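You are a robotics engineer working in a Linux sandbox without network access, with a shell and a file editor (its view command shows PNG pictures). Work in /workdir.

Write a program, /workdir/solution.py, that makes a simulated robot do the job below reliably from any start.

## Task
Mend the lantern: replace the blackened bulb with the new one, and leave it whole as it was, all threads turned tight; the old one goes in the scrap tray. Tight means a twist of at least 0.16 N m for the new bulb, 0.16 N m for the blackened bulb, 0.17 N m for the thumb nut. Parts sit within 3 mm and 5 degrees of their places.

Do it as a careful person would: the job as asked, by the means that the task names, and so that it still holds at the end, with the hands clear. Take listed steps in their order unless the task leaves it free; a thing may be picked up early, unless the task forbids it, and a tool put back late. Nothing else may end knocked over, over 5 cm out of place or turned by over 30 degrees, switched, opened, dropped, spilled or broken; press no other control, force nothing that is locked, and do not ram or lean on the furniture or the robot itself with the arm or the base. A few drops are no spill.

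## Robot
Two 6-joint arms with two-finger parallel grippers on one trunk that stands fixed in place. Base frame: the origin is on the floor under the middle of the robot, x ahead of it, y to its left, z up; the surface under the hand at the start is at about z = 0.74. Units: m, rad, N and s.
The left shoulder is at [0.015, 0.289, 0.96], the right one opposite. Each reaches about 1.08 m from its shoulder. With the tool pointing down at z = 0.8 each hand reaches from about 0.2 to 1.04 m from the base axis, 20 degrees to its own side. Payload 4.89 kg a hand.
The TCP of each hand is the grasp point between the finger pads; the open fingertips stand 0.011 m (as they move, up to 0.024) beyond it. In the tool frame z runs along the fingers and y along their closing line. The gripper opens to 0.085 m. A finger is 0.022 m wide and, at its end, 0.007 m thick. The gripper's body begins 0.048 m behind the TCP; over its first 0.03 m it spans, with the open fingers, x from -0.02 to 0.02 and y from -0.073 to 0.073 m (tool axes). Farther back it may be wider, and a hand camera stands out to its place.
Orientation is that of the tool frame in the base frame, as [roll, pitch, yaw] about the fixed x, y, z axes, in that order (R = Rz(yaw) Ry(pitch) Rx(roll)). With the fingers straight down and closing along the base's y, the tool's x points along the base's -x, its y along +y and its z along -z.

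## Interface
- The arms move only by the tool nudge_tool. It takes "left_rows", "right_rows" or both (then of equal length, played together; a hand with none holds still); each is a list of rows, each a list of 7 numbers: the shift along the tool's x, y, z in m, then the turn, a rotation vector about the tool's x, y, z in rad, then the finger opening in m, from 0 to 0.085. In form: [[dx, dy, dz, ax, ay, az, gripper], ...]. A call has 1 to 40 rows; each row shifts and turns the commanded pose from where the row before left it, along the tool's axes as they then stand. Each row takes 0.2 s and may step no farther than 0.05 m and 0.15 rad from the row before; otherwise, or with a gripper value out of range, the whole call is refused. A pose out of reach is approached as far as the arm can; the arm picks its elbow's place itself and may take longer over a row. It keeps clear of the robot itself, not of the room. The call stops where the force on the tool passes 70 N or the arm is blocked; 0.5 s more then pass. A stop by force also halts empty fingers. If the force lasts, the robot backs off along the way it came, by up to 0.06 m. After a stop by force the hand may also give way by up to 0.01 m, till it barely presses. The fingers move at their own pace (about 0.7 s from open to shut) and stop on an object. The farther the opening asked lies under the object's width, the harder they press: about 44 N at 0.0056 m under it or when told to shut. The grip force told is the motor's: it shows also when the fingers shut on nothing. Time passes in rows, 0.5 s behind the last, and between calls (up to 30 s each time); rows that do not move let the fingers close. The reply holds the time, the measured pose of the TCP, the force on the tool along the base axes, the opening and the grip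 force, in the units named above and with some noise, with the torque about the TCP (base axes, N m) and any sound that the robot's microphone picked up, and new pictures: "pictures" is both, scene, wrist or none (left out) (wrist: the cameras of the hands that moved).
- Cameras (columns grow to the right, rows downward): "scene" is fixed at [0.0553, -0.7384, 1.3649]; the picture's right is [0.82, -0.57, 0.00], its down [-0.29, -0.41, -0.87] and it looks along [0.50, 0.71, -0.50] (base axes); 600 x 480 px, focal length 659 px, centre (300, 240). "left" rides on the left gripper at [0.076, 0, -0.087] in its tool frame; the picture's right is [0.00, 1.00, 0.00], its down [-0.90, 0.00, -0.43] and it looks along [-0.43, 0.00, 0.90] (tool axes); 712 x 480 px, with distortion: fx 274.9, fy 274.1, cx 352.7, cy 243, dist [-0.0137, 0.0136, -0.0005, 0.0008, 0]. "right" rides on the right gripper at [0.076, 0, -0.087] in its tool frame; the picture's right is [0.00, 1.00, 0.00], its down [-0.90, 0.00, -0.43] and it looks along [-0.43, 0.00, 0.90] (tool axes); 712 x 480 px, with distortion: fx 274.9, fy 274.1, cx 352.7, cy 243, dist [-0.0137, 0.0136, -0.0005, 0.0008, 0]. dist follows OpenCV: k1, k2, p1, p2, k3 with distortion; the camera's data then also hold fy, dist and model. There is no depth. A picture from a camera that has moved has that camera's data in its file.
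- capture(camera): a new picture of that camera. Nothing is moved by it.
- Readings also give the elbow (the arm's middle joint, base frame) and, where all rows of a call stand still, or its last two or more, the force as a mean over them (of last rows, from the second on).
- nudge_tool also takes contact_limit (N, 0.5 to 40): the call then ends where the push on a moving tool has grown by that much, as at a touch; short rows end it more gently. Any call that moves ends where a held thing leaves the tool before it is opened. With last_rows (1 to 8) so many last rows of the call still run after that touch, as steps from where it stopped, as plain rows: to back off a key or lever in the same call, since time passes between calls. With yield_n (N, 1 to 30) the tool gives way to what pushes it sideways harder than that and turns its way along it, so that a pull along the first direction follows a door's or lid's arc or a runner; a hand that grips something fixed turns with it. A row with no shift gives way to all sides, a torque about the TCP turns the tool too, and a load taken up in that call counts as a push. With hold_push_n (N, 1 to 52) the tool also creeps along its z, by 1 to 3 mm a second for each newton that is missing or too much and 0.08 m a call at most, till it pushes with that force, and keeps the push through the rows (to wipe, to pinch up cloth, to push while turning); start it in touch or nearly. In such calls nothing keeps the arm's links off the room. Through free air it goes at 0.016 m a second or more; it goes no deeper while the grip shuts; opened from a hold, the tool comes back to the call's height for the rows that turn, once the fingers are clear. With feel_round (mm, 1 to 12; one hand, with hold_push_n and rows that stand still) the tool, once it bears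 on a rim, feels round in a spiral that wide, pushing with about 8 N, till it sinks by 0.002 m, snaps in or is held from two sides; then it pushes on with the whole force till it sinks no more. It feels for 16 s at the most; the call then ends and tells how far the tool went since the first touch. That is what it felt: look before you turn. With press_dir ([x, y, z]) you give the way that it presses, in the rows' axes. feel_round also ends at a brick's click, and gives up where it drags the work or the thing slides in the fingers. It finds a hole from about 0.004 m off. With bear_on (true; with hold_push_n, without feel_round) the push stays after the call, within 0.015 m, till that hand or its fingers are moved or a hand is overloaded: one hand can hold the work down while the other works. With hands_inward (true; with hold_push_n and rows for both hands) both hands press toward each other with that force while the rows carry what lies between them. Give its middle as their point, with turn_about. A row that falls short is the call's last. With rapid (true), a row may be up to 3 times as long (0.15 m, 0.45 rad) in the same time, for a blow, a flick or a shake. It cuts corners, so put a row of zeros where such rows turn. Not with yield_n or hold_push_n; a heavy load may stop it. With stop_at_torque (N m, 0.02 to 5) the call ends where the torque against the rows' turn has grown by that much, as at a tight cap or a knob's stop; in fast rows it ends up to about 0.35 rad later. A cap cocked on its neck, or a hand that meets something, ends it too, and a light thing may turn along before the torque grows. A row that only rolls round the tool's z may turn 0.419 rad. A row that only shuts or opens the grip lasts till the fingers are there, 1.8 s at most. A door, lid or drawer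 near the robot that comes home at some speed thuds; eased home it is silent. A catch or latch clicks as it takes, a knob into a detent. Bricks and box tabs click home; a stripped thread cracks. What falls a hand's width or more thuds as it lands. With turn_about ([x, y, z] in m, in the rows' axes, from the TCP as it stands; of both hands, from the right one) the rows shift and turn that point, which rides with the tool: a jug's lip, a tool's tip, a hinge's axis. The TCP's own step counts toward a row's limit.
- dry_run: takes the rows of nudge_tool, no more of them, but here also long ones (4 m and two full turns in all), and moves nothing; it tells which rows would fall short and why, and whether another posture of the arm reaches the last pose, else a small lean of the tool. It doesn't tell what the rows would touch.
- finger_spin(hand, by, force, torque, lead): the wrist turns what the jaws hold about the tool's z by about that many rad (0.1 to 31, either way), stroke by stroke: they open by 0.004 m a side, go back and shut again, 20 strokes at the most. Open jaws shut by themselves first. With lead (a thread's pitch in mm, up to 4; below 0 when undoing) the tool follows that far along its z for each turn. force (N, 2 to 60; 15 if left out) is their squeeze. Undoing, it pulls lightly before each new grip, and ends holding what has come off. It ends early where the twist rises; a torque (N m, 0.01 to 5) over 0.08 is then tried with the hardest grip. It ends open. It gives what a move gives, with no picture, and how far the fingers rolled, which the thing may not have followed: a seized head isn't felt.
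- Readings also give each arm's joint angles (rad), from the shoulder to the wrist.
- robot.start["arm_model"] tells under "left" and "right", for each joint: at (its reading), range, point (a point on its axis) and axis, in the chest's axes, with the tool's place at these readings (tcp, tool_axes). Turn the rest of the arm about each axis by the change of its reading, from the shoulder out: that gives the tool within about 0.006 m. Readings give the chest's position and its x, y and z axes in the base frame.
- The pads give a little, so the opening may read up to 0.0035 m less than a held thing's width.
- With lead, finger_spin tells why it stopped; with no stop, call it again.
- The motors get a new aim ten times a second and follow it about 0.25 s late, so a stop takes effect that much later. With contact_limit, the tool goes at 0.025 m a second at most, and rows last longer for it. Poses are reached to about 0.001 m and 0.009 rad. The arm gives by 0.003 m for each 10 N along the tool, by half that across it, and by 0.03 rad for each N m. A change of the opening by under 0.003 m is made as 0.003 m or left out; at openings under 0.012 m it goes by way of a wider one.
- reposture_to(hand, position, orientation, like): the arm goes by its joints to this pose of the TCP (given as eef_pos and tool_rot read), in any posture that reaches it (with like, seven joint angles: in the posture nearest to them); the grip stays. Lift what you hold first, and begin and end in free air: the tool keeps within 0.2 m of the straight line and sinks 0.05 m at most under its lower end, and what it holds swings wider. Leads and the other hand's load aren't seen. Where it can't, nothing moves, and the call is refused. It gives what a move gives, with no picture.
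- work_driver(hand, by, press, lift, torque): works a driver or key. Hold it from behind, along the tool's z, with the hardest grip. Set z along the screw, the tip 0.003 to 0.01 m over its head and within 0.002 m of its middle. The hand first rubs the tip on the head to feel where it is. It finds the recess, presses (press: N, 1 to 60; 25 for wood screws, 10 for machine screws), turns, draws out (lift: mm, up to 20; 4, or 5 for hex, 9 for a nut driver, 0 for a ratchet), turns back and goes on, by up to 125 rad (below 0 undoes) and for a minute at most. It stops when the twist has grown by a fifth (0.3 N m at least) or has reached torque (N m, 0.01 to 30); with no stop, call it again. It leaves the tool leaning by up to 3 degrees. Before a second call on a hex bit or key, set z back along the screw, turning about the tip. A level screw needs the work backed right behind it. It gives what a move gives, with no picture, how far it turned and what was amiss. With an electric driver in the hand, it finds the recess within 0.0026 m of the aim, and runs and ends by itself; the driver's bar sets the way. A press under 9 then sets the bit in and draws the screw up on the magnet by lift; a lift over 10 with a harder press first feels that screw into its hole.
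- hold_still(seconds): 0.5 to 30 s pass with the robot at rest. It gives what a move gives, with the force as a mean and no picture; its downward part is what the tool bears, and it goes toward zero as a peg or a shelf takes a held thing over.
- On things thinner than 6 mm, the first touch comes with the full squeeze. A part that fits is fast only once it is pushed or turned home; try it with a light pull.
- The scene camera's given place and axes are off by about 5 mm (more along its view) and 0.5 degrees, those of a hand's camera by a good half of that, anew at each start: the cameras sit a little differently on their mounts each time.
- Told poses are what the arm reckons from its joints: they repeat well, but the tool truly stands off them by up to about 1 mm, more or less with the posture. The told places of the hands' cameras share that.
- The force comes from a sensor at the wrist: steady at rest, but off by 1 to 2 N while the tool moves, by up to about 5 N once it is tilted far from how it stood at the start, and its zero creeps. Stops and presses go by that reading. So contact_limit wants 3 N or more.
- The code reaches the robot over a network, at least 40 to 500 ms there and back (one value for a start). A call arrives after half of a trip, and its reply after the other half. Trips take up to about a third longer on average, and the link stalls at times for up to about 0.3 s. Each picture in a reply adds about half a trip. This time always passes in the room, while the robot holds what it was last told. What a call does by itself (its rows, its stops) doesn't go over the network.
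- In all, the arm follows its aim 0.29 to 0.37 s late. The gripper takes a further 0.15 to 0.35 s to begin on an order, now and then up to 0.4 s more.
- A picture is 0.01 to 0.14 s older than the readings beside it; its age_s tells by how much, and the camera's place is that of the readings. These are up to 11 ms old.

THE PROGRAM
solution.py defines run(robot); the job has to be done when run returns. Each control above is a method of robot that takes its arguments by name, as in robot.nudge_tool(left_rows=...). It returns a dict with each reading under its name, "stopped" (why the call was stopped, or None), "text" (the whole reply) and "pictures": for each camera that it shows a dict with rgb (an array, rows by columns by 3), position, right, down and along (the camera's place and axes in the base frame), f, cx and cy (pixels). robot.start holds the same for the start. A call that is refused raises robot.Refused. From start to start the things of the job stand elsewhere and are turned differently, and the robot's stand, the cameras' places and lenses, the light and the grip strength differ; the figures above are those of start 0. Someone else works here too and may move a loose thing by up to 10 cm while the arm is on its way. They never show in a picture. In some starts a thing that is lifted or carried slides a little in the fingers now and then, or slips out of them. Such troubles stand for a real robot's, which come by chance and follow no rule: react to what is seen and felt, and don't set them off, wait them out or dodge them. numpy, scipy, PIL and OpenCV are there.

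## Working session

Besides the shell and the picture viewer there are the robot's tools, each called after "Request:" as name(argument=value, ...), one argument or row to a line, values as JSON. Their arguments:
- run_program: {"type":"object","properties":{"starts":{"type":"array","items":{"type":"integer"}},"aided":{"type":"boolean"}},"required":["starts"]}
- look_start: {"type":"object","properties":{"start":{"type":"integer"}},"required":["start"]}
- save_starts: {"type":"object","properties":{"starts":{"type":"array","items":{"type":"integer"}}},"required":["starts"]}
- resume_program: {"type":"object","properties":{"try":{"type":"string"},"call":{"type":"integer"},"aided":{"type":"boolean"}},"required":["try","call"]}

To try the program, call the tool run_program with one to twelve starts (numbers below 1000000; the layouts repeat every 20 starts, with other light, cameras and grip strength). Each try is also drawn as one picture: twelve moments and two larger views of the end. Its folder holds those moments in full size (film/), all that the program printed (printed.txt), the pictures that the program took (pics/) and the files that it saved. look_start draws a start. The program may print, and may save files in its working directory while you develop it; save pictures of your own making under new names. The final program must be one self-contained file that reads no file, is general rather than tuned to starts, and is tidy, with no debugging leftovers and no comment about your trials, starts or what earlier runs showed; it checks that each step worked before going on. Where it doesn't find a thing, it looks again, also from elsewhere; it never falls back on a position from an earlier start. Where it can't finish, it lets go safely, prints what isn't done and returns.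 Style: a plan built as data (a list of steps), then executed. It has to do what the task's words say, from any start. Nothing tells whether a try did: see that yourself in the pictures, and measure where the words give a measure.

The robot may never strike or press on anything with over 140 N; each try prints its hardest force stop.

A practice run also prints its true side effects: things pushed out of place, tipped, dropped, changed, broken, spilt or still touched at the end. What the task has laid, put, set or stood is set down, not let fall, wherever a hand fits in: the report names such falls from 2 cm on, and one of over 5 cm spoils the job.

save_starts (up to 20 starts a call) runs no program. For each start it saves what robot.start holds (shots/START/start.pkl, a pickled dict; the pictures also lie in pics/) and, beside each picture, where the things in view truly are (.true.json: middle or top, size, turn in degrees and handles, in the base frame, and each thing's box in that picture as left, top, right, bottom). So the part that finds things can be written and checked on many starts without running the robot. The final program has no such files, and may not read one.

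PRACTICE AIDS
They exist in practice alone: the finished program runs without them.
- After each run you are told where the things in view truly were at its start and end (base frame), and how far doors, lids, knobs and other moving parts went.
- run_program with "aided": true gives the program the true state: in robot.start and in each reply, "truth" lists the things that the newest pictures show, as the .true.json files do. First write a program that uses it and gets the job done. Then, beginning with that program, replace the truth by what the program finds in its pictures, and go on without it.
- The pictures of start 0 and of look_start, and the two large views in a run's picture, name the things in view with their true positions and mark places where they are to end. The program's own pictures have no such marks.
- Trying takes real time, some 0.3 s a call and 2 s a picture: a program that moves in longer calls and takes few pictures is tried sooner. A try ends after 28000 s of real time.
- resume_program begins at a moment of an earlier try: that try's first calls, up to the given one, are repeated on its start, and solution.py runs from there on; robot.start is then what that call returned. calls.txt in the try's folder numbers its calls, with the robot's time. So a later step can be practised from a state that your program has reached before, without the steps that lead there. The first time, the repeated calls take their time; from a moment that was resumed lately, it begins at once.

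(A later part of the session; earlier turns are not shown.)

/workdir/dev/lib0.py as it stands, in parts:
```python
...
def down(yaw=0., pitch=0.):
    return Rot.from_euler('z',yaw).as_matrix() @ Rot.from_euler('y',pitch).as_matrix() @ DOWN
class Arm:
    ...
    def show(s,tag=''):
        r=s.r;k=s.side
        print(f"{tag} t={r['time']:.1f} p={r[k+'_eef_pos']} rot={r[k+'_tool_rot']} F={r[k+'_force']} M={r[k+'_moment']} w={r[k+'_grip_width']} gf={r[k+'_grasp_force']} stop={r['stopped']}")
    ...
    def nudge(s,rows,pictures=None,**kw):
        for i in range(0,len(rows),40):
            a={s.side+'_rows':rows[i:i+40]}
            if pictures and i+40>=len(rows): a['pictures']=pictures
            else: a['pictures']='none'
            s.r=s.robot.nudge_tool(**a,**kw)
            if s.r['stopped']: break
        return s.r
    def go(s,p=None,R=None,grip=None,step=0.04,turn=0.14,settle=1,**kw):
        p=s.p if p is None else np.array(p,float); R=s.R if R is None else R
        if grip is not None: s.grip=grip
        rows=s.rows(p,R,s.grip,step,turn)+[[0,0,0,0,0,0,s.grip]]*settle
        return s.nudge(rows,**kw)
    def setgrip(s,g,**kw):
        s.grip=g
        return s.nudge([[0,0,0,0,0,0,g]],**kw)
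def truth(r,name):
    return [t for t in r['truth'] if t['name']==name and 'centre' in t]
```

```bash
cd /workdir; d=$(ls -d runs/* | tail -1); echo $d; grep -v -E '^(right_|chest|left_elbow)' $d/printed.txt
```

```text
runs/003_start0
 t=3.5 p=[0.5626, 0.002, 0.95] rot=[3.142, -0.003, 1.571] F=[0.1, 0.6, 0.1] M=[-0.1, 0.01, 0.0] w=0.04 gf=0.1 stop=None
 t=5.7 p=[0.5631, 0.002, 0.8202] rot=[3.142, -0.003, 1.571] F=[0.4, 0.2, -0.4] M=[-0.02, 0.04, 0.03] w=0.04 gf=0.0 stop=None
 t=7.8 p=[0.5635, 0.0016, 0.797] rot=[3.142, -0.002, 1.573] F=[0.5, 0.4, 0.0] M=[-0.04, 0.07, 0.02] w=0.04 gf=0.0 stop=None
    [([0.563, 0.002, 0.782], -90.0, 0), ([0.563, -0.122, 0.782], -90.0, 0)]
turn t=14.6 p=[0.5619, 0.0023, 0.7972] rot=[-3.138, 0.003, 2.328] F=[-0.1, 0.8, 0.2] M=[-0.04, 0.04, -0.02] w=0.04 gf=0.1 stop=stopped in row 28 (left hand): the force on the tool changed by as much as was asked; the commanded pose now lies on the row's line, as far along as the tool got
 t=17.1 p=[0.5633, 0.002, 0.7971] rot=[3.142, 0.0, 1.573] F=[0.0, 0.1, 0.2] M=[-0.01, 0.0, 0.01] w=0.04 gf=0.1 stop=None
turn t=23.8 p=[0.5646, 0.0028, 0.7972] rot=[-3.141, 0.003, 0.804] F=[0.5, 0.1, 0.1] M=[-0.01, 0.06, 0.03] w=0.04 gf=0.0 stop=stopped in row 29 (left hand): the force on the tool changed by as much as was asked; the commanded pose now lies on the row's line, as far along as the tool got
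 t=26.3 p=[0.5631, 0.0013, 0.7975] rot=[3.14, 0.002, 1.569] F=[0.4, 0.2, -0.2] M=[-0.02, 0.05, 0.0] w=0.04 gf=0.0 stop=None
grip t=27.9 p=[0.5632, 0.0012, 0.7976] rot=[3.14, 0.002, 1.567] F=[0.6, 0.4, -0.2] M=[-0.04, 0.07, 0.0] w=0.0237 gf=16.8 stop=None
grip t=29.5 p=[0.5632, 0.0012, 0.7976] rot=[3.14, 0.002, 1.567] F=[0.6, 0.1, -0.1] M=[0.0, 0.04, -0.01] w=0.0237 gf=42.1 stop=None
undo t=31.4 p=[0.5632, 0.0012, 0.7976] rot=[3.14, 0.002, 1.616] F=[0.4, 0.0, 0.3] M=[0.02, 0.05, -0.04] w=0.0237 gf=42.3 stop=None
    [([0.563, 0.002, 0.782], -87.0, 0), ([0.563, -0.122, 0.782], -90.0, 0)]
undo t=33.0 p=[0.5633, 0.0012, 0.7976] rot=[3.14, 0.002, 1.67] F=[0.4, 0.0, -0.1] M=[0.01, 0.01, -0.02] w=0.0237 gf=42.5 stop=None
    [([0.563, 0.002, 0.782], -84.0, 0), ([0.563, -0.122, 0.782], -90.0, 0)]
undo t=34.7 p=[0.5633, 0.0012, 0.7976] rot=[3.14, 0.002, 1.719] F=[0.1, 0.4, 0.1] M=[-0.03, 0.0, -0.03] w=0.0237 gf=41.7 stop=None
    [([0.563, 0.002, 0.782], -81.0, 0), ([0.563, -0.122, 0.782], -90.0, 0)]
undo t=36.3 p=[0.5633, 0.0012, 0.7976] rot=[3.14, 0.0, 1.766] F=[0.0, 0.6, 0.1] M=[-0.06, -0.02, -0.07] w=0.0237 gf=42.2 stop=None
    [([0.563, 0.002, 0.782], -79.0, 0), ([0.563, -0.122, 0.782], -90.0, 0)]
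undo t=38.0 p=[0.5634, 0.0014, 0.7978] rot=[-3.136, 0.007, 1.815] F=[1.2, 1.5, 0.3] M=[-0.33, 0.25, -0.15] w=0.0237 gf=41.5 stop=None
    [([0.563, 0.002, 0.782], -76.0, 0), ([0.563, -0.122, 0.782], -90.0, 0)]
undo t=39.7 p=[0.5633, 0.0019, 0.7983] rot=[-3.133, 0.008, 1.864] F=[1.0, 1.9, 1.5] M=[-0.35, 0.3, -0.18] w=0.0237 gf=41.9 stop=None
    [([0.563, 0.002, 0.782], -73.0, 0), ([0.563, -0.122, 0.782], -90.0, 0)]
open t=41.5 p=[0.5632, 0.0017, 0.7971] rot=[3.14, 0.0, 1.868] F=[0.1, 0.8, -0.2] M=[-0.1, 0.01, 0.02] w=0.0324 gf=0.1 stop=None
    [([0.563, 0.002, 0.782], -73.0, 0), ([0.563, -0.122, 0.782], -90.0, 0)]
 t=43.5 p=[0.5627, 0.002, 0.7972] rot=[3.14, 0.0, 1.575] F=[0.3, 0.1, -0.2] M=[0.0, 0.02, 0.0] w=0.0324 gf=0.1 stop=None
spin t=56.5 p=[0.5631, 0.0015, 0.7989] rot=[-3.135, 0.007, 1.574] F=[0.1, 0.1, -0.3] M=[-0.04, 0.02, 0.0] w=0.0368 gf=0.0 stop=None
time: 56.5
left_eef_pos: [0.5631, 0.0015, 0.7989]
left_tool_rot: [-3.135, 0.007, 1.574]
left_force: [0.1, 0.1, -0.3]
left_mean force: [0.1, 0.3, -0.28]
left_moment: [-0.04, 0.02, 0.0]
left_grip_width: 0.0368
left_grasp_force: 0.0
left_joint angles: [0.483, 0.628, 0.0, 1.676, 2.3, 1.562, -1.084]
fingers rolled: -0.489
strokes: 1
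    [([0.563, 0.002, 0.782], -47.0, 0), ([0.563, -0.122, 0.782], -90.0, 0)]
spin t=87.0 p=[0.5386, 0.0138, 0.7974] rot=[-3.114, 0.063, 2.915] F=[0.3, 0.4, -0.3] M=[-0.06, 0.04, 0.01] w=0.0 gf=35.5 stop=the grip shut on nothing
time: 87.0
left_eef_pos: [0.5386, 0.0138, 0.7974]
left_tool_rot: [-3.114, 0.063, 2.915]
left_force: [0.3, 0.4, -0.3]
left_mean force: [0.35, 0.38, -0.32]
left_moment: [-0.06, 0.04, 0.01]
left_grip_width: 0.0
left_grasp_force: 35.5
left_joint angles: [0.483, 0.567, 0.0, 1.822, 2.457, 1.559, 0.258]
fingers rolled: -1.588
strokes: 2
stopped: the grip shut on nothing
    [([0.563, 0.002, 0.782], 21.0, 0), ([0.563, -0.122, 0.782], -90.0, 0)]
    [([0.563, 0.002, 0.782], 21.0, 0), ([0.563, -0.122, 0.782], -90.0, 0)]
taken
```

```bash
cd /workdir; cat > dev/e3.py <<'EOF'
def run(robot):
    L=np.array(truth(robot.start,'caged glass')[0]['centre']); L[2]=0
    a=Arm(robot,'left')
    def nuts():
        print('   ',[(t['centre'],t['yaw'],t['tilt'],t['foot_top_z']) for t in truth(a.r,'thumb nut')])
    N=L+[0,0.062,0]
    y0=-np.pi/2
    a.go(N+[0,0,0.95],down(y0),grip=0.036); a.show()
    a.go(N+[0,0,0.83],down(y0)); a.show()
    a.go(N+[0,0,0.802],down(y0-0.55),contact_limit=5,pictures='wrist'); a.show(); nuts()
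    for k in range(2): a.go(N+[0,0,0.802],down(y0-0.55)); a.show('fix')
    a.setgrip(0.0); a.show('grip')
    for k in range(10):
        a.nudge([[0,0,0,0,0,-0.01,0.0]]+[[0,0,0,0,0,0,0.0]]*0); a.show('undo'); nuts()
    for k in range(5):
        a.nudge([[0,0,0,0,0,-0.2,0.0]]); a.show('undo'); nuts()
    z=0.802
    for k in range(40):
        a.setgrip(0.034)
        a.go(N+[0,0,z],down(y0-0.55),turn=0.14,settle=0)
        a.setgrip(0.0); a.show('grip')
        a.nudge([[0,0,0,0,0,-0.275,0.0]]*4); a.show(f'stroke {k}')
        a.nudge([[0,0,-0.002,0,0,0,0.0]]+[[0,0,0,0,0,0,0.0]]*2); a.show('  pull'); nuts()
        if a.r['left_force'][2]>-2: break
        a.nudge([[0,0,0.002,0,0,0,0.0]])
        z=truth(a.r,'thumb nut')[0]['centre'][2]+0.02
    a.go(a.p+[0,0,0.02],contact_limit=6,pictures='both'); a.show(); nuts()
EOF
cat dev/lib0.py dev/e3.py > solution.py
```

```text
(no output)
```

Request:
run_program(
  starts=[0],
  aided=true,
)

```text
start 0: the program ran to its end; ended at 401 s after 225 calls; force stops 0; side effects: cl nut0 is still touched; picture: runs/004_start0/film.png
truly, at the start (base frame, m): caged glass middle [0.563, -0.06, 0.824], turned -90.0 degrees; new bulb middle [0.392, -0.011, 0.781], turned -73.0 degrees; thumb nut middle [0.563, 0.002, 0.782], turned -90.0 degrees; thumb nut middle [0.563, -0.122, 0.782], turned -90.0 degrees; blackened bulb middle [0.563, -0.06, 0.807], turned -90.0 degrees; scrap tray top [0.528, -0.23, 0.744], turned 90.0 degrees; green bus bar middle [0.588, -0.355, 0.747], turned 0.0 degrees; brown bus bar middle [0.588, -0.395, 0.747], turned 0.0 degrees; socket lid middle [0.672, 0.245, 0.794], turned to -0.0 degrees (shut 0.0, open 115.0); scrap tray middle [0.528, -0.23, 0.757], turned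 -90.0 degrees; blue bus bar middle [0.588, -0.435, 0.747], turned 0.0 degrees; strip gland middle [0.528, -0.487, 0.752], turned -180.0 degrees; green sample socket middle [0.668, 0.245, 0.768], turned -90.0 degrees; brown mailer right inner wall middle [0.493, 0.267, 0.741], turned to 0.0 degrees (shut 90.0, open 0.0); cartridge fuse middle [0.733, -0.41, 0.76], turned -90.0 degrees; fuse block middle [0.733, -0.41, 0.747], turned -90.0 degrees
truly, at the end (base frame, m): caged glass middle [0.563, -0.06, 0.824], turned -90.0 degrees; new bulb middle [0.392, -0.011, 0.781], turned -73.0 degrees; thumb nut middle [0.563, 0.002, 0.809], turned -49.0 degrees; thumb nut middle [0.563, -0.122, 0.782], turned -90.0 degrees; blackened bulb middle [0.563, -0.06, 0.807], turned -90.0 degrees; scrap tray top [0.528, -0.23, 0.744], turned 90.0 degrees; bulb holder middle [0.401, -0.039, 0.75], turned -73.0 degrees; scrap tray middle [0.528, -0.23, 0.757], turned -90.0 degrees; socket lid middle [0.672, 0.245, 0.794], turned to -0.0 degrees (shut 0.0, open 115.0); green sample socket middle [0.668, 0.245, 0.768], turned -90.0 degrees; brown mailer right inner wall middle [0.493, 0.267, 0.741], turned to 0.0 degrees (shut 90.0, open 0.0); green bus bar middle [0.588, -0.355, 0.747], turned 0.0 degrees; lantern leaflet middle [0.873, -0.012, 0.873], turned -93.0 degrees; brown bus bar middle [0.588, -0.395, 0.747], turned 0.0 degrees; blue bus bar middle [0.588, -0.435, 0.747], turned 0.0 degrees; brown mailer right wall top middle [0.493, 0.304, 0.741], turned to 0.0 degrees (shut 90.0, open 0.0)
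truly, parts that move: socket lid turns from 0 (shut) to 115 (open) degrees: -0 at the start, -0 to -0 on the way, -0 at the end; brown mailer right inner wall turns from 90 (shut) to 0 (open) degrees: 0 at the start, 0 to 0 on the way, 0 at the end; brown mailer right wall top turns from 90 (shut) to 0 (open) degrees: 0 at the start, 0 to 0 on the way, 0 at the end
rot=[-3.14, -0.002, 2.117] F=[1.3, 0.1, -6.2] M=[-0.03, 0.15, 0.05] w=0.0244 gf=43.7 stop=None
    [([0.563, 0.002, 0.787], 59.0, 0, [0.78, 0.794]), ([0.563, -0.122, 0.782], -90.0, 0, [0.775, 0.789])]
grip t=362.3 p=[0.5632, 0.0021, 0.8067] rot=[-3.138, 0.0, 1.021] F=[-0.3, 1.0, 0.0] M=[-0.03, 0.13, 0.03] w=0.0237 gf=43.7 stop=None
stroke 30 t=364.1 p=[0.5632, 0.0022, 0.8069] rot=[-3.14, -0.002, 2.122] F=[0.6, 1.0, -0.5] M=[-0.11, 0.1, 0.01] w=0.0237 gf=43.4 stop=None
  pull t=365.8 p=[0.5632, 0.0022, 0.8069] rot=[-3.14, -0.002, 2.121] F=[0.8, 0.4, -6.6] M=[-0.11, 0.05, 0.02] w=0.0237 gf=44.1 stop=None
    [([0.563, 0.002, 0.788], 121.0, 0, [0.781, 0.795]), ([0.563, -0.122, 0.782], -90.0, 0, [0.775, 0.789])]
grip t=373.0 p=[0.5631, 0.0022, 0.807] rot=[-3.138, -0.002, 1.021] F=[-0.4, 0.8, -0.2] M=[0.03, 0.12, 0.03] w=0.0244 gf=43.5 stop=None
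stroke 31 t=374.9 p=[0.5632, 0.0023, 0.8072] rot=[-3.138, -0.002, 2.121] F=[0.7, 0.3, -0.3] M=[0.0, 0.13, 0.01] w=0.0244 gf=43.9 stop=None
  pull t=376.5 p=[0.5632, 0.0023, 0.8072] rot=[-3.138, -0.002, 2.119] F=[0.9, 0.0, -6.1] M=[-0.03, 0.1, 0.01] w=0.0244 gf=43.8 stop=None
    [([0.563, 0.002, 0.788], -175.0, 0, [0.781, 0.795]), ([0.563, -0.122, 0.782], -90.0, 0, [0.775, 0.789])]
grip t=383.9 p=[0.5628, 0.0022, 0.8083] rot=[3.138, -0.004, 1.024] F=[0.3, 0.2, -0.3] M=[-0.03, 0.06, 0.03] w=0.0248 gf=43.4 stop=None
stroke 32 t=385.8 p=[0.5626, 0.0022, 0.8085] rot=[3.138, 0.0, 2.126] F=[0.5, -0.2, -0.5] M=[-0.03, 0.08, -0.01] w=0.0248 gf=44.2 stop=None
  pull t=387.4 p=[0.5626, 0.0022, 0.8085] rot=[3.138, 0.0, 2.126] F=[0.9, -0.2, -6.3] M=[-0.03, 0.1, 0.04] w=0.0248 gf=44.1 stop=None
    [([0.563, 0.002, 0.788], -112.0, 0, [0.781, 0.795]), ([0.563, -0.122, 0.782], -90.0, 0, [0.775, 0.789])]
grip t=394.9 p=[0.563, 0.0022, 0.8074] rot=[3.14, 0.0, 1.018] F=[-0.4, 0.8, -0.7] M=[-0.03, 0.08, 0.06] w=0.0248 gf=43.5 stop=None
stroke 33 t=396.8 p=[0.5631, 0.0022, 0.8075] rot=[3.138, 0.0, 2.118] F=[0.9, 0.2, -0.8] M=[-0.01, 0.12, 0.02] w=0.0248 gf=43.6 stop=None
  pull t=398.5 p=[0.5633, 0.0021, 0.8095] rot=[3.138, 0.002, 2.118] F=[0.3, 0.5, -0.6] M=[-0.06, 0.05, 0.02] w=0.0248 gf=44.1 stop=None
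    [([0.563, 0.002, 0.79], -49.0, 0, [0.783, 0.797]), ([0.563, -0.122, 0.782], -90.0, 0, [0.775, 0.789])]
 t=400.5 p=[0.5628, 0.0019, 0.8292] rot=[3.138, 0.0, 2.118] F=[0.7, 0.1, -1.0] M=[0.0, 0.12, 0.02] w=0.0248 gf=43.6 stop=None
    [([0.563, 0.002, 0.809], -49.0, 0, [0.802, 0.816]), ([0.563, -0.122, 0.782], -90.0, 0, [0.775, 0.789])]
```

```bash
cd /workdir; d=$(ls -d runs/* | tail -1); echo $d; grep -v -E '^(right_|chest|left_elbow)' $d/printed.txt | sed 's/, (\[0.563, -0.122.*//; s/stop=None//' | cut -c1-170
```

```text
runs/004_start0
 t=3.5 p=[0.5627, 0.0018, 0.9498] rot=[3.142, 0.0, 1.573] F=[0.3, 0.2, 0.1] M=[-0.04, 0.04, 0.01] w=0.0363 gf=0.1 
 t=5.5 p=[0.5631, 0.0029, 0.8304] rot=[-3.141, 0.0, 1.569] F=[0.3, 0.3, -0.4] M=[-0.05, 0.02, 0.01] w=0.0363 gf=0.0 
 t=7.8 p=[0.5632, 0.0019, 0.8021] rot=[-3.14, 0.0, 1.025] F=[0.4, 0.0, 0.2] M=[0.01, 0.05, 0.03] w=0.0363 gf=0.2 
    [([0.563, 0.002, 0.782], -90.0, 0, [0.775, 0.789])
fix t=9.4 p=[0.5632, 0.0019, 0.8023] rot=[-3.14, 0.0, 1.016] F=[0.3, -0.2, 0.0] M=[0.04, 0.05, 0.02] w=0.0363 gf=0.1 
fix t=10.8 p=[0.5632, 0.0019, 0.8023] rot=[-3.14, 0.0, 1.016] F=[0.5, -0.1, 0.2] M=[0.03, 0.07, 0.01] w=0.0363 gf=0.1 
grip t=12.4 p=[0.5629, 0.0021, 0.8025] rot=[3.135, 0.0, 1.021] F=[2.3, -0.7, 0.6] M=[-0.05, 0.0, -0.05] w=0.0244 gf=43.9 
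undo t=13.8 p=[0.5629, 0.0021, 0.8025] rot=[3.134, 0.0, 1.028] F=[1.1, 0.1, 2.7] M=[-0.04, 0.07, -0.04] w=0.0239 gf=44.3 
    [([0.563, 0.002, 0.782], -89.0, 0, [0.775, 0.789])
undo t=15.1 p=[0.5629, 0.0021, 0.8025] rot=[3.136, 0.0, 1.037] F=[0.4, 0.3, 3.8] M=[0.02, 0.05, -0.06] w=0.0239 gf=44.0 
    [([0.563, 0.002, 0.782], -89.0, 0, [0.775, 0.789])
undo t=16.3 p=[0.5629, 0.0021, 0.8025] rot=[3.136, 0.0, 1.047] F=[0.3, 0.4, 3.8] M=[-0.02, 0.05, -0.06] w=0.0239 gf=43.9 
    [([0.563, 0.002, 0.782], -88.0, 0, [0.775, 0.789])
undo t=17.5 p=[0.5629, 0.0021, 0.8025] rot=[3.138, 0.0, 1.056] F=[0.5, 0.3, 3.7] M=[-0.01, 0.06, -0.04] w=0.0239 gf=43.5 
    [([0.563, 0.002, 0.782], -87.0, 0, [0.775, 0.789])
undo t=18.8 p=[0.5629, 0.0021, 0.8025] rot=[3.136, -0.002, 1.068] F=[0.4, 0.4, 3.9] M=[-0.02, 0.05, -0.05] w=0.0239 gf=43.5 
    [([0.563, 0.002, 0.782], -86.0, 0, [0.775, 0.789])
undo t=20.0 p=[0.5629, 0.002, 0.8025] rot=[3.136, -0.002, 1.077] F=[1.5, 0.2, 2.8] M=[-0.04, 0.15, -0.03] w=0.0239 gf=43.6 
    [([0.563, 0.002, 0.782], -86.0, 0, [0.775, 0.789])
undo t=21.2 p=[0.5629, 0.002, 0.8025] rot=[3.136, -0.002, 1.089] F=[0.1, 0.3, 4.4] M=[0.01, 0.08, -0.05] w=0.0239 gf=43.4 
    [([0.563, 0.002, 0.782], -85.0, 0, [0.775, 0.789])
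undo t=22.5 p=[0.5629, 0.002, 0.8025] rot=[3.136, -0.002, 1.098] F=[1.1, 0.1, 3.2] M=[-0.02, 0.12, -0.03] w=0.0239 gf=43.6 
    [([0.563, 0.002, 0.782], -85.0, 0, [0.775, 0.789])
undo t=23.8 p=[0.5629, 0.002, 0.8025] rot=[3.135, -0.002, 1.105] F=[0.3, 0.1, 4.1] M=[-0.01, 0.11, -0.04] w=0.0239 gf=43.8 
    [([0.563, 0.002, 0.782], -84.0, 0, [0.775, 0.789])
undo t=25.1 p=[0.5629, 0.002, 0.8025] rot=[3.135, -0.002, 1.119] F=[1.1, 0.1, 3.2] M=[-0.03, 0.15, -0.04] w=0.0239 gf=43.6 
    [([0.563, 0.002, 0.782], -83.0, 0, [0.775, 0.789])
undo t=26.3 p=[0.5629, 0.0019, 0.8025] rot=[3.135, -0.002, 1.321] F=[0.4, -0.2, 3.4] M=[0.0, 0.04, -0.02] w=0.0239 gf=44.4 
    [([0.563, 0.002, 0.782], -72.0, 0, [0.775, 0.789])
undo t=27.5 p=[0.563, 0.0019, 0.8026] rot=[3.135, -0.004, 1.52] F=[0.7, -0.5, 2.6] M=[0.04, 0.01, -0.01] w=0.0239 gf=43.9 
    [([0.563, 0.002, 0.782], -60.0, 0, [0.775, 0.789])
undo t=28.8 p=[0.5632, 0.0019, 0.8026] rot=[3.138, 0.002, 1.717] F=[0.4, 1.0, 3.0] M=[-0.04, -0.07, -0.03] w=0.0239 gf=43.6 
    [([0.563, 0.002, 0.782], -48.0, 0, [0.775, 0.789])
undo t=30.0 p=[0.5633, 0.002, 0.8026] rot=[3.138, 0.004, 1.92] F=[3.1, -0.9, 2.3] M=[-0.1, 0.04, -0.03] w=0.0239 gf=43.5 
    [([0.563, 0.002, 0.782], -37.0, 0, [0.775, 0.789])
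undo t=31.2 p=[0.5633, 0.002, 0.8026] rot=[3.137, 0.005, 2.117] F=[3.3, -1.5, 2.9] M=[-0.03, 0.07, -0.03] w=0.0239 gf=44.2 
    [([0.563, 0.002, 0.782], -25.0, 0, [0.775, 0.789])
grip t=37.5 p=[0.563, 0.002, 0.8012] rot=[-3.138, -0.002, 1.021] F=[1.8, -0.6, 0.0] M=[-0.01, 0.04, -0.02] w=0.0248 gf=43.7 
stroke 0 t=39.3 p=[0.5633, 0.0021, 0.8014] rot=[-3.138, -0.002, 2.12] F=[0.3, 0.5, 0.1] M=[-0.05, -0.02, -0.01] w=0.0248 gf=44.2 
  pull t=41.0 p=[0.5633, 0.0021, 0.8014] rot=[-3.138, 0.0, 2.119] F=[4.2, -2.5, -5.4] M=[-0.04, -0.01, 0.02] w=0.0248 gf=44.0 
    [([0.563, 0.002, 0.782], 38.0, 0, [0.775, 0.789])
grip t=48.1 p=[0.563, 0.0019, 0.8018] rot=[-3.133, 0.0, 1.026] F=[-2.7, 1.5, 0.7] M=[0.11, 0.04, 0.03] w=0.0248 gf=43.8 
stroke 1 t=49.9 p=[0.5634, 0.0019, 0.802] rot=[-3.138, -0.007, 2.121] F=[0.7, 0.4, -0.2] M=[-0.16, 0.16, 0.0] w=0.0248 gf=43.5 
  pull t=51.5 p=[0.5634, 0.0018, 0.8019] rot=[-3.14, -0.009, 2.121] F=[2.8, 1.9, -2.3] M=[-0.1, 0.17, 0.04] w=0.0248 gf=44.2 
    [([0.563, 0.002, 0.782], 100.0, 0, [0.775, 0.789])
grip t=58.9 p=[0.5631, 0.0022, 0.8019] rot=[-3.138, -0.004, 1.024] F=[-1.5, 1.2, 0.7] M=[-0.01, -0.02, 0.02] w=0.0244 gf=44.3 
stroke 2 t=60.8 p=[0.5632, 0.0022, 0.802] rot=[-3.14, -0.003, 2.124] F=[0.1, 0.3, 0.2] M=[0.0, 0.08, -0.02] w=0.0239 gf=43.8 
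  pull t=62.4 p=[0.5632, 0.0022, 0.802] rot=[-3.14, -0.003, 2.124] F=[1.2, 0.1, -4.1] M=[-0.06, 0.11, 0.04] w=0.0239 gf=43.7 
    [([0.563, 0.002, 0.783], 160.0, 0, [0.776, 0.79])
grip t=70.0 p=[0.563, 0.0021, 0.8034] rot=[-3.14, -0.002, 1.025] F=[-0.6, 0.6, -0.2] M=[-0.02, 0.02, -0.02] w=0.0244 gf=43.7 
stroke 3 t=71.9 p=[0.563, 0.0022, 0.8036] rot=[-3.14, -0.002, 2.123] F=[-0.5, -0.4, -0.1] M=[-0.03, -0.02, -0.02] w=0.0244 gf=44.0 
  pull t=73.7 p=[0.563, 0.0022, 0.8036] rot=[-3.141, -0.002, 2.123] F=[0.0, -0.2, -5.7] M=[0.02, -0.07, -0.03] w=0.0244 gf=43.7 
    [([0.563, 0.002, 0.783], -136.0, 0, [0.776, 0.79])
grip t=81.0 p=[0.563, 0.0022, 0.8026] rot=[3.14, -0.002, 1.021] F=[0.1, 0.0, -0.3] M=[0.02, 0.01, 0.0] w=0.0248 gf=43.8 
stroke 4 t=82.9 p=[0.5631, 0.0022, 0.8028] rot=[3.14, -0.002, 2.122] F=[0.3, 0.2, -0.1] M=[-0.03, 0.02, -0.02] w=0.0248 gf=44.3 
  pull t=84.5 p=[0.5631, 0.0022, 0.8028] rot=[3.14, -0.002, 2.122] F=[0.3, 0.2, -3.2] M=[-0.05, 0.0, 0.03] w=0.0248 gf=44.0 
    [([0.563, 0.002, 0.783], -73.0, 0, [0.776, 0.79])
grip t=91.8 p=[0.5631, 0.0022, 0.8029] rot=[-3.138, -0.002, 1.023] F=[0.4, 0.4, -0.2] M=[0.0, 0.17, 0.04] w=0.0248 gf=43.5 
stroke 5 t=93.6 p=[0.5632, 0.0022, 0.803] rot=[-3.14, -0.002, 2.124] F=[-0.1, 0.6, 1.7] M=[-0.02, 0.06, -0.02] w=0.0248 gf=43.6 
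  pull t=95.2 p=[0.5632, 0.0022, 0.803] rot=[-3.14, -0.001, 2.121] F=[0.3, -0.2, -3.4] M=[0.0, 0.01, 0.03] w=0.0248 gf=43.7 
    [([0.563, 0.002, 0.783], -10.0, 0, [0.776, 0.79])
grip t=102.6 p=[0.5631, 0.0021, 0.8032] rot=[-3.14, 0.0, 1.016] F=[-0.3, 0.7, 0.0] M=[-0.04, 0.05, 0.0] w=0.0239 gf=43.9 
stroke 6 t=104.5 p=[0.5632, 0.0021, 0.8034] rot=[-3.14, -0.002, 2.115] F=[0.5, 0.2, -0.2] M=[0.02, 0.04, -0.01] w=0.0239 gf=43.6 
  pull t=106.2 p=[0.5632, 0.0021, 0.8034] rot=[-3.14, -0.002, 2.117] F=[0.7, -0.2, -6.3] M=[-0.01, 0.03, 0.03] w=0.0239 gf=43.8 
    [([0.563, 0.002, 0.783], 50.0, 0, [0.776, 0.79])
grip t=113.5 p=[0.5629, 0.0021, 0.8028] rot=[3.131, 0.005, 1.025] F=[-0.3, 0.3, 0.6] M=[-0.03, -0.04, -0.01] w=0.0244 gf=43.3 
stroke 7 t=115.4 p=[0.5632, 0.002, 0.8029] rot=[3.14, 0.004, 2.124] F=[0.3, 0.5, 2.4] M=[-0.02, 0.02, -0.01] w=0.0244 gf=42.8 
  pull t=117.0 p=[0.5632, 0.002, 0.8029] rot=[3.14, 0.003, 2.122] F=[0.6, -0.2, -3.4] M=[-0.05, 0.08, 0.04] w=0.0244 gf=43.8 
    [([0.563, 0.002, 0.784], 114.0, 0, [0.777, 0.791])
grip t=124.7 p=[0.5631, 0.002, 0.8044] rot=[3.141, 0.005, 1.028] F=[-0.5, 0.5, 0.3] M=[0.02, 0.05, 0.0] w=0.0248 gf=43.8 
stroke 8 t=126.6 p=[0.5633, 0.002, 0.8046] rot=[3.142, 0.003, 2.124] F=[0.7, 0.5, -0.5] M=[-0.04, 0.03, -0.03] w=0.0248 gf=43.9 
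  pull t=128.2 p=[0.5633, 0.002, 0.8046] rot=[3.142, 0.003, 2.124] F=[0.5, 0.1, -3.6] M=[-0.03, 0.03, 0.03] w=0.0248 gf=44.4 
    [([0.563, 0.002, 0.784], 177.0, 0, [0.777, 0.791])
grip t=135.3 p=[0.5631, 0.002, 0.8044] rot=[-3.142, 0.0, 1.024] F=[-0.7, 0.9, -0.3] M=[0.0, 0.08, 0.01] w=0.0248 gf=43.8 
stroke 9 t=137.2 p=[0.5633, 0.002, 0.8046] rot=[-3.142, -0.002, 2.119] F=[0.2, 0.9, 1.9] M=[-0.03, 0.11, -0.03] w=0.0248 gf=43.9 
  pull t=138.8 p=[0.5633, 0.002, 0.8046] rot=[-3.142, -0.002, 2.119] F=[1.0, 0.1, -3.4] M=[-0.05, 0.12, 0.02] w=0.0248 gf=43.3 
    [([0.563, 0.002, 0.784], -121.0, 0, [0.777, 0.791])
grip t=145.9 p=[0.5632, 0.0021, 0.8043] rot=[-3.14, 0.0, 1.023] F=[-0.1, 0.8, -0.1] M=[-0.01, 0.16, 0.02] w=0.0237 gf=44.0 
stroke 10 t=147.8 p=[0.5633, 0.0021, 0.8045] rot=[-3.14, 0.0, 2.124] F=[0.2, 0.7, -0.3] M=[-0.08, 0.05, 0.0] w=0.0237 gf=43.8 
  pull t=149.4 p=[0.5633, 0.0021, 0.8045] rot=[-3.14, 0.0, 2.124] F=[0.3, 0.3, -3.3] M=[-0.06, 0.04, 0.05] w=0.0237 gf=44.2 
    [([0.563, 0.002, 0.784], -58.0, 0, [0.777, 0.791])
grip t=156.8 p=[0.5632, 0.002, 0.8039] rot=[-3.138, 0.0, 1.023] F=[-0.1, 0.6, 0.0] M=[-0.01, 0.1, 0.0] w=0.0244 gf=43.5 
stroke 11 t=158.6 p=[0.5633, 0.0021, 0.804] rot=[-3.138, 0.0, 2.123] F=[0.0, 0.6, 2.2] M=[-0.04, 0.07, -0.01] w=0.0244 gf=44.3 
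  pull t=160.2 p=[0.5633, 0.0021, 0.8041] rot=[-3.138, 0.0, 2.123] F=[0.6, 0.2, -3.3] M=[-0.07, 0.05, 0.03] w=0.0244 gf=43.7 
    [([0.563, 0.002, 0.784], 5.0, 0, [0.777, 0.791])
grip t=167.7 p=[0.563, 0.0024, 0.8038] rot=[3.14, -0.002, 1.021] F=[-0.5, 0.4, -0.4] M=[0.01, 0.03, 0.02] w=0.0248 gf=43.4 
stroke 12 t=169.7 p=[0.5629, 0.0023, 0.804] rot=[3.142, -0.001, 2.115] F=[0.3, 0.3, 0.1] M=[-0.03, 0.06, -0.02] w=0.0248 gf=43.9 
  pull t=171.3 p=[0.563, 0.0023, 0.804] rot=[3.142, -0.001, 2.115] F=[0.7, 0.3, -6.0] M=[-0.1, 0.04, -0.01] w=0.0248 gf=43.8 
    [([0.563, 0.002, 0.784], 68.0, 0, [0.777, 0.791])
grip t=178.6 p=[0.563, 0.0023, 0.8041] rot=[-3.141, -0.002, 1.028] F=[1.0, -0.2, -0.6] M=[0.02, 0.11, 0.03] w=0.0248 gf=43.9 
stroke 13 t=180.4 p=[0.563, 0.0023, 0.8042] rot=[3.14, 0.0, 2.122] F=[0.3, 0.4, -0.4] M=[-0.03, 0.03, -0.01] w=0.0248 gf=43.3 
  pull t=182.1 p=[0.563, 0.0023, 0.8042] rot=[3.14, 0.0, 2.122] F=[0.6, 0.2, -6.7] M=[-0.09, 0.03, 0.03] w=0.0244 gf=44.4 
    [([0.563, 0.002, 0.785], 131.0, 0, [0.778, 0.792])
grip t=189.2 p=[0.563, 0.0022, 0.8052] rot=[3.141, 0.0, 1.026] F=[0.4, 0.4, -0.3] M=[0.0, 0.09, 0.03] w=0.0237 gf=43.9 
stroke 14 t=191.1 p=[0.5632, 0.0022, 0.8054] rot=[3.142, 0.0, 2.121] F=[0.8, 0.7, -0.9] M=[-0.08, 0.12, 0.0] w=0.0237 gf=44.6 
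  pull t=192.7 p=[0.5632, 0.0022, 0.8054] rot=[3.142, 0.0, 2.121] F=[1.0, 0.3, -6.2] M=[-0.09, 0.1, 0.03] w=0.0237 gf=44.1 
    [([0.563, 0.002, 0.785], -167.0, 0, [0.778, 0.792])
grip t=199.8 p=[0.5631, 0.0021, 0.8044] rot=[-3.14, 0.002, 1.019] F=[-0.4, 0.7, -0.2] M=[-0.03, 0.04, 0.0] w=0.0248 gf=44.1 
stroke 15 t=201.6 p=[0.5632, 0.0021, 0.8045] rot=[-3.141, -0.002, 2.124] F=[0.2, 0.3, 0.2] M=[-0.16, 0.16, -0.01] w=0.0248 gf=43.7 
  pull t=203.2 p=[0.5631, 0.002, 0.8045] rot=[3.14, -0.002, 2.124] F=[0.8, 0.1, -3.2] M=[-0.1, 0.16, 0.0] w=0.0248 gf=44.2 
    [([0.563, 0.002, 0.785], -103.0, 0, [0.778, 0.792])
grip t=210.4 p=[0.563, 0.002, 0.804] rot=[-3.142, -0.002, 1.021] F=[0.1, 0.3, -0.2] M=[0.03, 0.12, 0.04] w=0.0248 gf=43.9 
stroke 16 t=212.2 p=[0.5631, 0.0021, 0.8041] rot=[3.138, 0.0, 2.119] F=[0.5, 0.3, 0.0] M=[-0.01, 0.12, -0.01] w=0.0248 gf=43.7 
  pull t=213.9 p=[0.5631, 0.0021, 0.8041] rot=[3.138, 0.0, 2.119] F=[1.0, -0.2, -6.1] M=[-0.04, 0.11, 0.01] w=0.0248 gf=44.4 
    [([0.563, 0.002, 0.785], -40.0, 0, [0.778, 0.792])
grip t=221.3 p=[0.563, 0.002, 0.8047] rot=[3.14, 0.002, 1.021] F=[0.0, 0.2, 0.0] M=[0.0, 0.08, 0.03] w=0.0248 gf=43.9 
stroke 17 t=223.1 p=[0.5632, 0.0019, 0.8049] rot=[3.14, 0.0, 2.119] F=[0.5, 0.1, -0.1] M=[0.01, 0.07, 0.01] w=0.0248 gf=43.8 
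  pull t=224.8 p=[0.5632, 0.0019, 0.8049] rot=[3.14, 0.0, 2.119] F=[0.7, -0.4, -6.2] M=[0.01, 0.06, 0.03] w=0.0248 gf=43.8 
    [([0.563, 0.002, 0.785], 23.0, 0, [0.778, 0.792])
grip t=231.9 p=[0.563, 0.0019, 0.8051] rot=[3.141, 0.002, 1.026] F=[-0.6, 0.7, -0.4] M=[0.01, 0.08, 0.03] w=0.0237 gf=43.9 
stroke 18 t=233.8 p=[0.5632, 0.0019, 0.8052] rot=[3.141, 0.002, 2.121] F=[0.8, 0.8, -0.6] M=[-0.06, 0.12, -0.01] w=0.0237 gf=44.1 
  pull t=235.4 p=[0.5632, 0.0019, 0.8053] rot=[-3.142, 0.002, 2.119] F=[0.9, 0.3, -6.9] M=[-0.07, 0.09, 0.03] w=0.0237 gf=43.7 
    [([0.563, 0.002, 0.785], 85.0, 0, [0.778, 0.792])
grip t=242.5 p=[0.5631, 0.0019, 0.8049] rot=[-3.14, 0.002, 1.025] F=[0.0, 0.8, -0.2] M=[-0.01, 0.18, 0.03] w=0.0248 gf=43.5 
stroke 19 t=244.6 p=[0.5632, 0.002, 0.805] rot=[-3.14, 0.002, 2.124] F=[0.5, 0.5, -0.6] M=[-0.05, 0.08, 0.01] w=0.0248 gf=44.0 
  pull t=246.2 p=[0.5632, 0.002, 0.8051] rot=[-3.138, 0.002, 2.126] F=[0.5, 0.2, -6.1] M=[-0.09, 0.04, 0.0] w=0.0244 gf=43.9 
    [([0.563, 0.002, 0.786], 149.0, 0, [0.779, 0.793])
grip t=253.4 p=[0.5631, 0.0019, 0.8054] rot=[-3.14, -0.001, 1.017] F=[-0.8, 0.9, -0.4] M=[0.02, 0.13, 0.04] w=0.0248 gf=44.3 
stroke 20 t=255.2 p=[0.5631, 0.002, 0.8058] rot=[-3.14, -0.003, 2.12] F=[0.1, 0.7, -0.5] M=[-0.06, 0.03, 0.01] w=0.0248 gf=43.9 
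  pull t=256.9 p=[0.5631, 0.002, 0.8058] rot=[-3.14, -0.003, 2.12] F=[0.2, 0.2, -6.4] M=[-0.07, 0.0, 0.03] w=0.0248 gf=43.4 
    [([0.563, 0.002, 0.786], -148.0, 0, [0.779, 0.793])
grip t=264.2 p=[0.5631, 0.002, 0.806] rot=[-3.138, -0.002, 1.023] F=[-0.2, 0.7, -0.1] M=[-0.01, 0.13, 0.04] w=0.0248 gf=44.7 
stroke 21 t=266.1 p=[0.5631, 0.002, 0.8061] rot=[-3.14, -0.003, 2.119] F=[0.4, 0.8, -0.2] M=[-0.09, 0.07, -0.02] w=0.0248 gf=43.7 
  pull t=267.7 p=[0.5631, 0.002, 0.8061] rot=[-3.14, -0.003, 2.119] F=[0.8, 0.2, -5.9] M=[-0.07, 0.07, 0.01] w=0.0248 gf=43.2 
    [([0.563, 0.002, 0.786], -86.0, 0, [0.779, 0.793])
grip t=275.2 p=[0.5629, 0.002, 0.8062] rot=[3.14, 0.002, 1.025] F=[1.5, 0.0, -0.2] M=[-0.04, 0.09, 0.04] w=0.0237 gf=43.4 
stroke 22 t=277.1 p=[0.563, 0.002, 0.8063] rot=[3.142, 0.002, 2.124] F=[0.7, 0.5, 0.0] M=[-0.05, 0.1, 0.0] w=0.0237 gf=44.1 
  pull t=278.7 p=[0.5631, 0.002, 0.8061] rot=[3.142, 0.002, 2.124] F=[0.7, 0.2, -3.3] M=[-0.05, 0.08, 0.03] w=0.0237 gf=43.8 
    [([0.563, 0.002, 0.786], -23.0, 0, [0.779, 0.793])
grip t=285.9 p=[0.5631, 0.002, 0.8056] rot=[3.141, -0.004, 1.017] F=[0.0, 0.7, -0.3] M=[-0.03, 0.08, 0.02] w=0.0244 gf=43.7 
stroke 23 t=287.8 p=[0.5631, 0.0021, 0.8058] rot=[3.141, 0.0, 2.121] F=[0.9, 0.4, -0.1] M=[-0.05, 0.16, 0.0] w=0.0244 gf=44.2 
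  pull t=289.4 p=[0.5631, 0.0021, 0.8058] rot=[3.141, 0.0, 2.121] F=[1.2, 0.3, -5.9] M=[-0.11, 0.14, 0.04] w=0.0244 gf=43.4 
    [([0.563, 0.002, 0.786], 41.0, 0, [0.779, 0.793])
grip t=296.8 p=[0.563, 0.002, 0.806] rot=[3.142, 0.002, 1.021] F=[0.5, 0.4, -0.4] M=[-0.02, 0.12, 0.04] w=0.0248 gf=44.0 
stroke 24 t=298.7 p=[0.5631, 0.002, 0.8062] rot=[-3.141, 0.002, 2.122] F=[0.3, 0.6, 1.9] M=[-0.03, 0.11, 0.0] w=0.0248 gf=43.9 
  pull t=300.3 p=[0.5632, 0.002, 0.8062] rot=[3.141, 0.002, 2.121] F=[1.0, 0.0, -3.7] M=[-0.02, 0.13, 0.05] w=0.0248 gf=43.7 
    [([0.563, 0.002, 0.787], 104.0, 0, [0.78, 0.794])
grip t=307.7 p=[0.5631, 0.002, 0.8065] rot=[-3.14, 0.002, 1.019] F=[-0.4, 1.5, -0.5] M=[-0.1, 0.12, 0.04] w=0.0248 gf=44.2 
stroke 25 t=309.5 p=[0.5632, 0.002, 0.8067] rot=[-3.14, 0.002, 2.115] F=[0.6, 0.3, -0.3] M=[0.0, 0.06, 0.0] w=0.0248 gf=44.0 
  pull t=311.2 p=[0.5632, 0.002, 0.8067] rot=[-3.14, 0.002, 2.115] F=[0.8, 0.1, -6.1] M=[-0.03, 0.06, 0.02] w=0.0248 gf=43.6 
    [([0.563, 0.002, 0.787], 166.0, 0, [0.78, 0.794])
grip t=318.6 p=[0.5631, 0.0021, 0.8069] rot=[-3.141, -0.002, 1.026] F=[-0.5, 0.9, -0.5] M=[0.0, 0.13, 0.02] w=0.0237 gf=43.7 
stroke 26 t=320.5 p=[0.563, 0.0021, 0.8072] rot=[-3.14, -0.002, 2.128] F=[0.2, 1.0, 2.4] M=[-0.02, 0.17, 0.01] w=0.0237 gf=43.9 
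  pull t=322.2 p=[0.563, 0.0021, 0.8072] rot=[-3.14, -0.002, 2.124] F=[0.8, 0.1, -3.2] M=[-0.02, 0.11, 0.06] w=0.0237 gf=43.3 
    [([0.563, 0.002, 0.787], -131.0, 0, [0.78, 0.794])
grip t=329.5 p=[0.5631, 0.0021, 0.8071] rot=[-3.14, -0.002, 1.023] F=[0.0, 0.4, -0.8] M=[0.02, 0.13, 0.01] w=0.0248 gf=43.8 
stroke 27 t=331.4 p=[0.5631, 0.0022, 0.8072] rot=[-3.14, -0.002, 2.126] F=[0.1, 0.7, -0.6] M=[-0.07, 0.06, 0.0] w=0.0248 gf=43.8 
  pull t=333.0 p=[0.5631, 0.0022, 0.8073] rot=[-3.14, -0.002, 2.126] F=[0.5, 0.3, -6.8] M=[-0.04, 0.05, 0.03] w=0.0248 gf=43.8 
    [([0.563, 0.002, 0.787], -67.0, 0, [0.78, 0.794])
grip t=340.6 p=[0.563, 0.002, 0.8075] rot=[3.14, 0.005, 1.014] F=[-0.1, 0.7, 0.1] M=[-0.02, 0.1, 0.03] w=0.0248 gf=43.7 
stroke 28 t=342.4 p=[0.5632, 0.0021, 0.8077] rot=[3.142, 0.005, 2.119] F=[0.7, 0.1, 0.0] M=[0.15, -0.01, 0.04] w=0.0248 gf=43.9 
  pull t=344.1 p=[0.5632, 0.0021, 0.8077] rot=[-3.14, 0.007, 2.119] F=[0.2, -0.3, -3.2] M=[0.14, -0.08, 0.05] w=0.0248 gf=43.7 
    [([0.563, 0.002, 0.787], -4.0, 0, [0.78, 0.794])
grip t=351.4 p=[0.5632, 0.0021, 0.8063] rot=[-3.14, 0.002, 1.017] F=[-1.2, 2.0, -0.2] M=[-0.11, 0.08, 0.05] w=0.0248 gf=43.8 
stroke 29 t=353.2 p=[0.5633, 0.0021, 0.8065] rot=[-3.14, -0.002, 2.115] F=[0.8, 0.4, -0.5] M=[-0.02, 0.15, -0.01] w=0.0248 gf=44.0 
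  pull t=354.8 p=[0.5633, 0.0021, 0.8065] rot=[-3.14, -0.002, 2.117] F=[1.3, 0.1, -6.2] M=[-0.03, 0.15, 0.05] w=0.0244 gf=43.7 
    [([0.563, 0.002, 0.787], 59.0, 0, [0.78, 0.794])
grip t=362.3 p=[0.5632, 0.0021, 0.8067] rot=[-3.138, 0.0, 1.021] F=[-0.3, 1.0, 0.0] M=[-0.03, 0.13, 0.03] w=0.0237 gf=43.7 
stroke 30 t=364.1 p=[0.5632, 0.0022, 0.8069] rot=[-3.14, -0.002, 2.122] F=[0.6, 1.0, -0.5] M=[-0.11, 0.1, 0.01] w=0.0237 gf=43.4 
  pull t=365.8 p=[0.5632, 0.0022, 0.8069] rot=[-3.14, -0.002, 2.121] F=[0.8, 0.4, -6.6] M=[-0.11, 0.05, 0.02] w=0.0237 gf=44.1 
    [([0.563, 0.002, 0.788], 121.0, 0, [0.781, 0.795])
grip t=373.0 p=[0.5631, 0.0022, 0.807] rot=[-3.138, -0.002, 1.021] F=[-0.4, 0.8, -0.2] M=[0.03, 0.12, 0.03] w=0.0244 gf=43.5 
stroke 31 t=374.9 p=[0.5632, 0.0023, 0.8072] rot=[-3.138, -0.002, 2.121] F=[0.7, 0.3, -0.3] M=[0.0, 0.13, 0.01] w=0.0244 gf=43.9 
  pull t=376.5 p=[0.5632, 0.0023, 0.8072] rot=[-3.138, -0.002, 2.119] F=[0.9, 0.0, -6.1] M=[-0.03, 0.1, 0.01] w=0.0244 gf=43.8 
    [([0.563, 0.002, 0.788], -175.0, 0, [0.781, 0.795])
grip t=383.9 p=[0.5628, 0.0022, 0.8083] rot=[3.138, -0.004, 1.024] F=[0.3, 0.2, -0.3] M=[-0.03, 0.06, 0.03] w=0.0248 gf=43.4 
stroke 32 t=385.8 p=[0.5626, 0.0022, 0.8085] rot=[3.138, 0.0, 2.126] F=[0.5, -0.2, -0.5] M=[-0.03, 0.08, -0.01] w=0.0248 gf=44.2 
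  pull t=387.4 p=[0.5626, 0.0022, 0.8085] rot=[3.138, 0.0, 2.126] F=[0.9, -0.2, -6.3] M=[-0.03, 0.1, 0.04] w=0.0248 gf=44.1 
    [([0.563, 0.002, 0.788], -112.0, 0, [0.781, 0.795])
grip t=394.9 p=[0.563, 0.0022, 0.8074] rot=[3.14, 0.0, 1.018] F=[-0.4, 0.8, -0.7] M=[-0.03, 0.08, 0.06] w=0.0248 gf=43.5 
stroke 33 t=396.8 p=[0.5631, 0.0022, 0.8075] rot=[3.138, 0.0, 2.118] F=[0.9, 0.2, -0.8] M=[-0.01, 0.12, 0.02] w=0.0248 gf=43.6 
  pull t=398.5 p=[0.5633, 0.0021, 0.8095] rot=[3.138, 0.002, 2.118] F=[0.3, 0.5, -0.6] M=[-0.06, 0.05, 0.02] w=0.0248 gf=44.1 
    [([0.563, 0.002, 0.79], -49.0, 0, [0.783, 0.797])
 t=400.5 p=[0.5628, 0.0019, 0.8292] rot=[3.138, 0.0, 2.118] F=[0.7, 0.1, -1.0] M=[0.0, 0.12, 0.02] w=0.0248 gf=43.6 
    [([0.563, 0.002, 0.809], -49.0, 0, [0.802, 0.816])
```

```bash
cd /workdir; cat > dev/e4.py <<'EOF'
def run(robot):
    L=np.array(truth(robot.start,'caged glass')[0]['centre']); L[2]=0
    side='left' if L[1]>0.015 else 'right'
    other='right' if side=='left' else 'left'
    sg=1 if side=='left' else -1
    a=Arm(robot,side); b=Arm(robot,other)
    b.go([0.42,-sg*0.5,1.1]); a.r=b.r
    log=[]
    def tr(tag):
        d={}
        for n in ('new bulb','bulb holder','scrap tray','lantern leaflet'):
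            for t in truth(a.r,n): d[n]=(t['centre'],t['yaw'],t['tilt'])
        print(tag,round(a.r['time'],1),a.r[side+'_eef_pos'],a.r[side+'_grip_width'],a.r[side+'_force'],d.get('new bulb'),d.get('scrap tray'),a.r['stopped'])
    def shot(tag):
        log.append((tag,{k:v for k,v in a.r.items() if k not in('text',)})); tr(tag)
    a.go([L[0]-0.1,L[1],1.08],down(),pictures='both'); shot('survey')
    a.go(L+[0.06,0,0.96],down(),pictures='wrist'); shot('top')
    a.go(L+[0.0,0.03,0.93],down(-np.pi/2),pictures='wrist'); shot('topL')
    a.go(L+[0.0,0.062,0.84],down(-np.pi/2),pictures='wrist'); shot('nutL')
    a.go(L+[0.0,0.062,0.93],down(-np.pi/2))
    a.go(L+[0.0,0.0,0.93],down(0),pictures='wrist'); shot('mid')
    a.go(L+[0.0,-0.062,0.93],down(np.pi/2),pictures='wrist'); shot('topR')
    a.go(L+[0.0,-0.062,0.84],down(np.pi/2),pictures='wrist'); shot('nutR')
    a.go(L+[0.0,-0.062,0.95],down(np.pi/2))
    a.go(L+[-0.1,0,0.95],down(0),pictures='both'); shot('front')
    B=np.array(truth(a.r,'new bulb')[0]['centre']); B[2]=0
    a.go(B+[0,0,0.87],down(0),pictures='wrist'); shot('bulb')
    B=np.array(truth(a.r,'new bulb')[0]['centre']); B[2]=0
    a.go(B+[0,0,0.87],down(0),grip=0.07)
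    a.go(B+[0,0,0.803],down(0),pictures='wrist'); shot('bulbopen')
    a.setgrip(0.0,pictures='wrist'); shot('bulbgrip')
    a.go(B+[0,0,0.84],down(0),pictures='wrist'); shot('lift')
    for k in range(2):
        a.go(B+[0,0.1,0.84],down(0),pictures='wrist'); shot('carry')
        a.go(B+[0,0,0.86],down(0),pictures='wrist'); shot('carry')
    a.go(B+[0,0,0.8],down(0),contact_limit=5,pictures='wrist'); shot('down')
    a.setgrip(0.07)
    a.go(B+[0,0,0.9],down(0),pictures='both'); shot('end')
    pickle.dump(log,open('log.pkl','wb'))
EOF
cat dev/lib0.py dev/e4.py > solution.py
```

```text
(no output)
```

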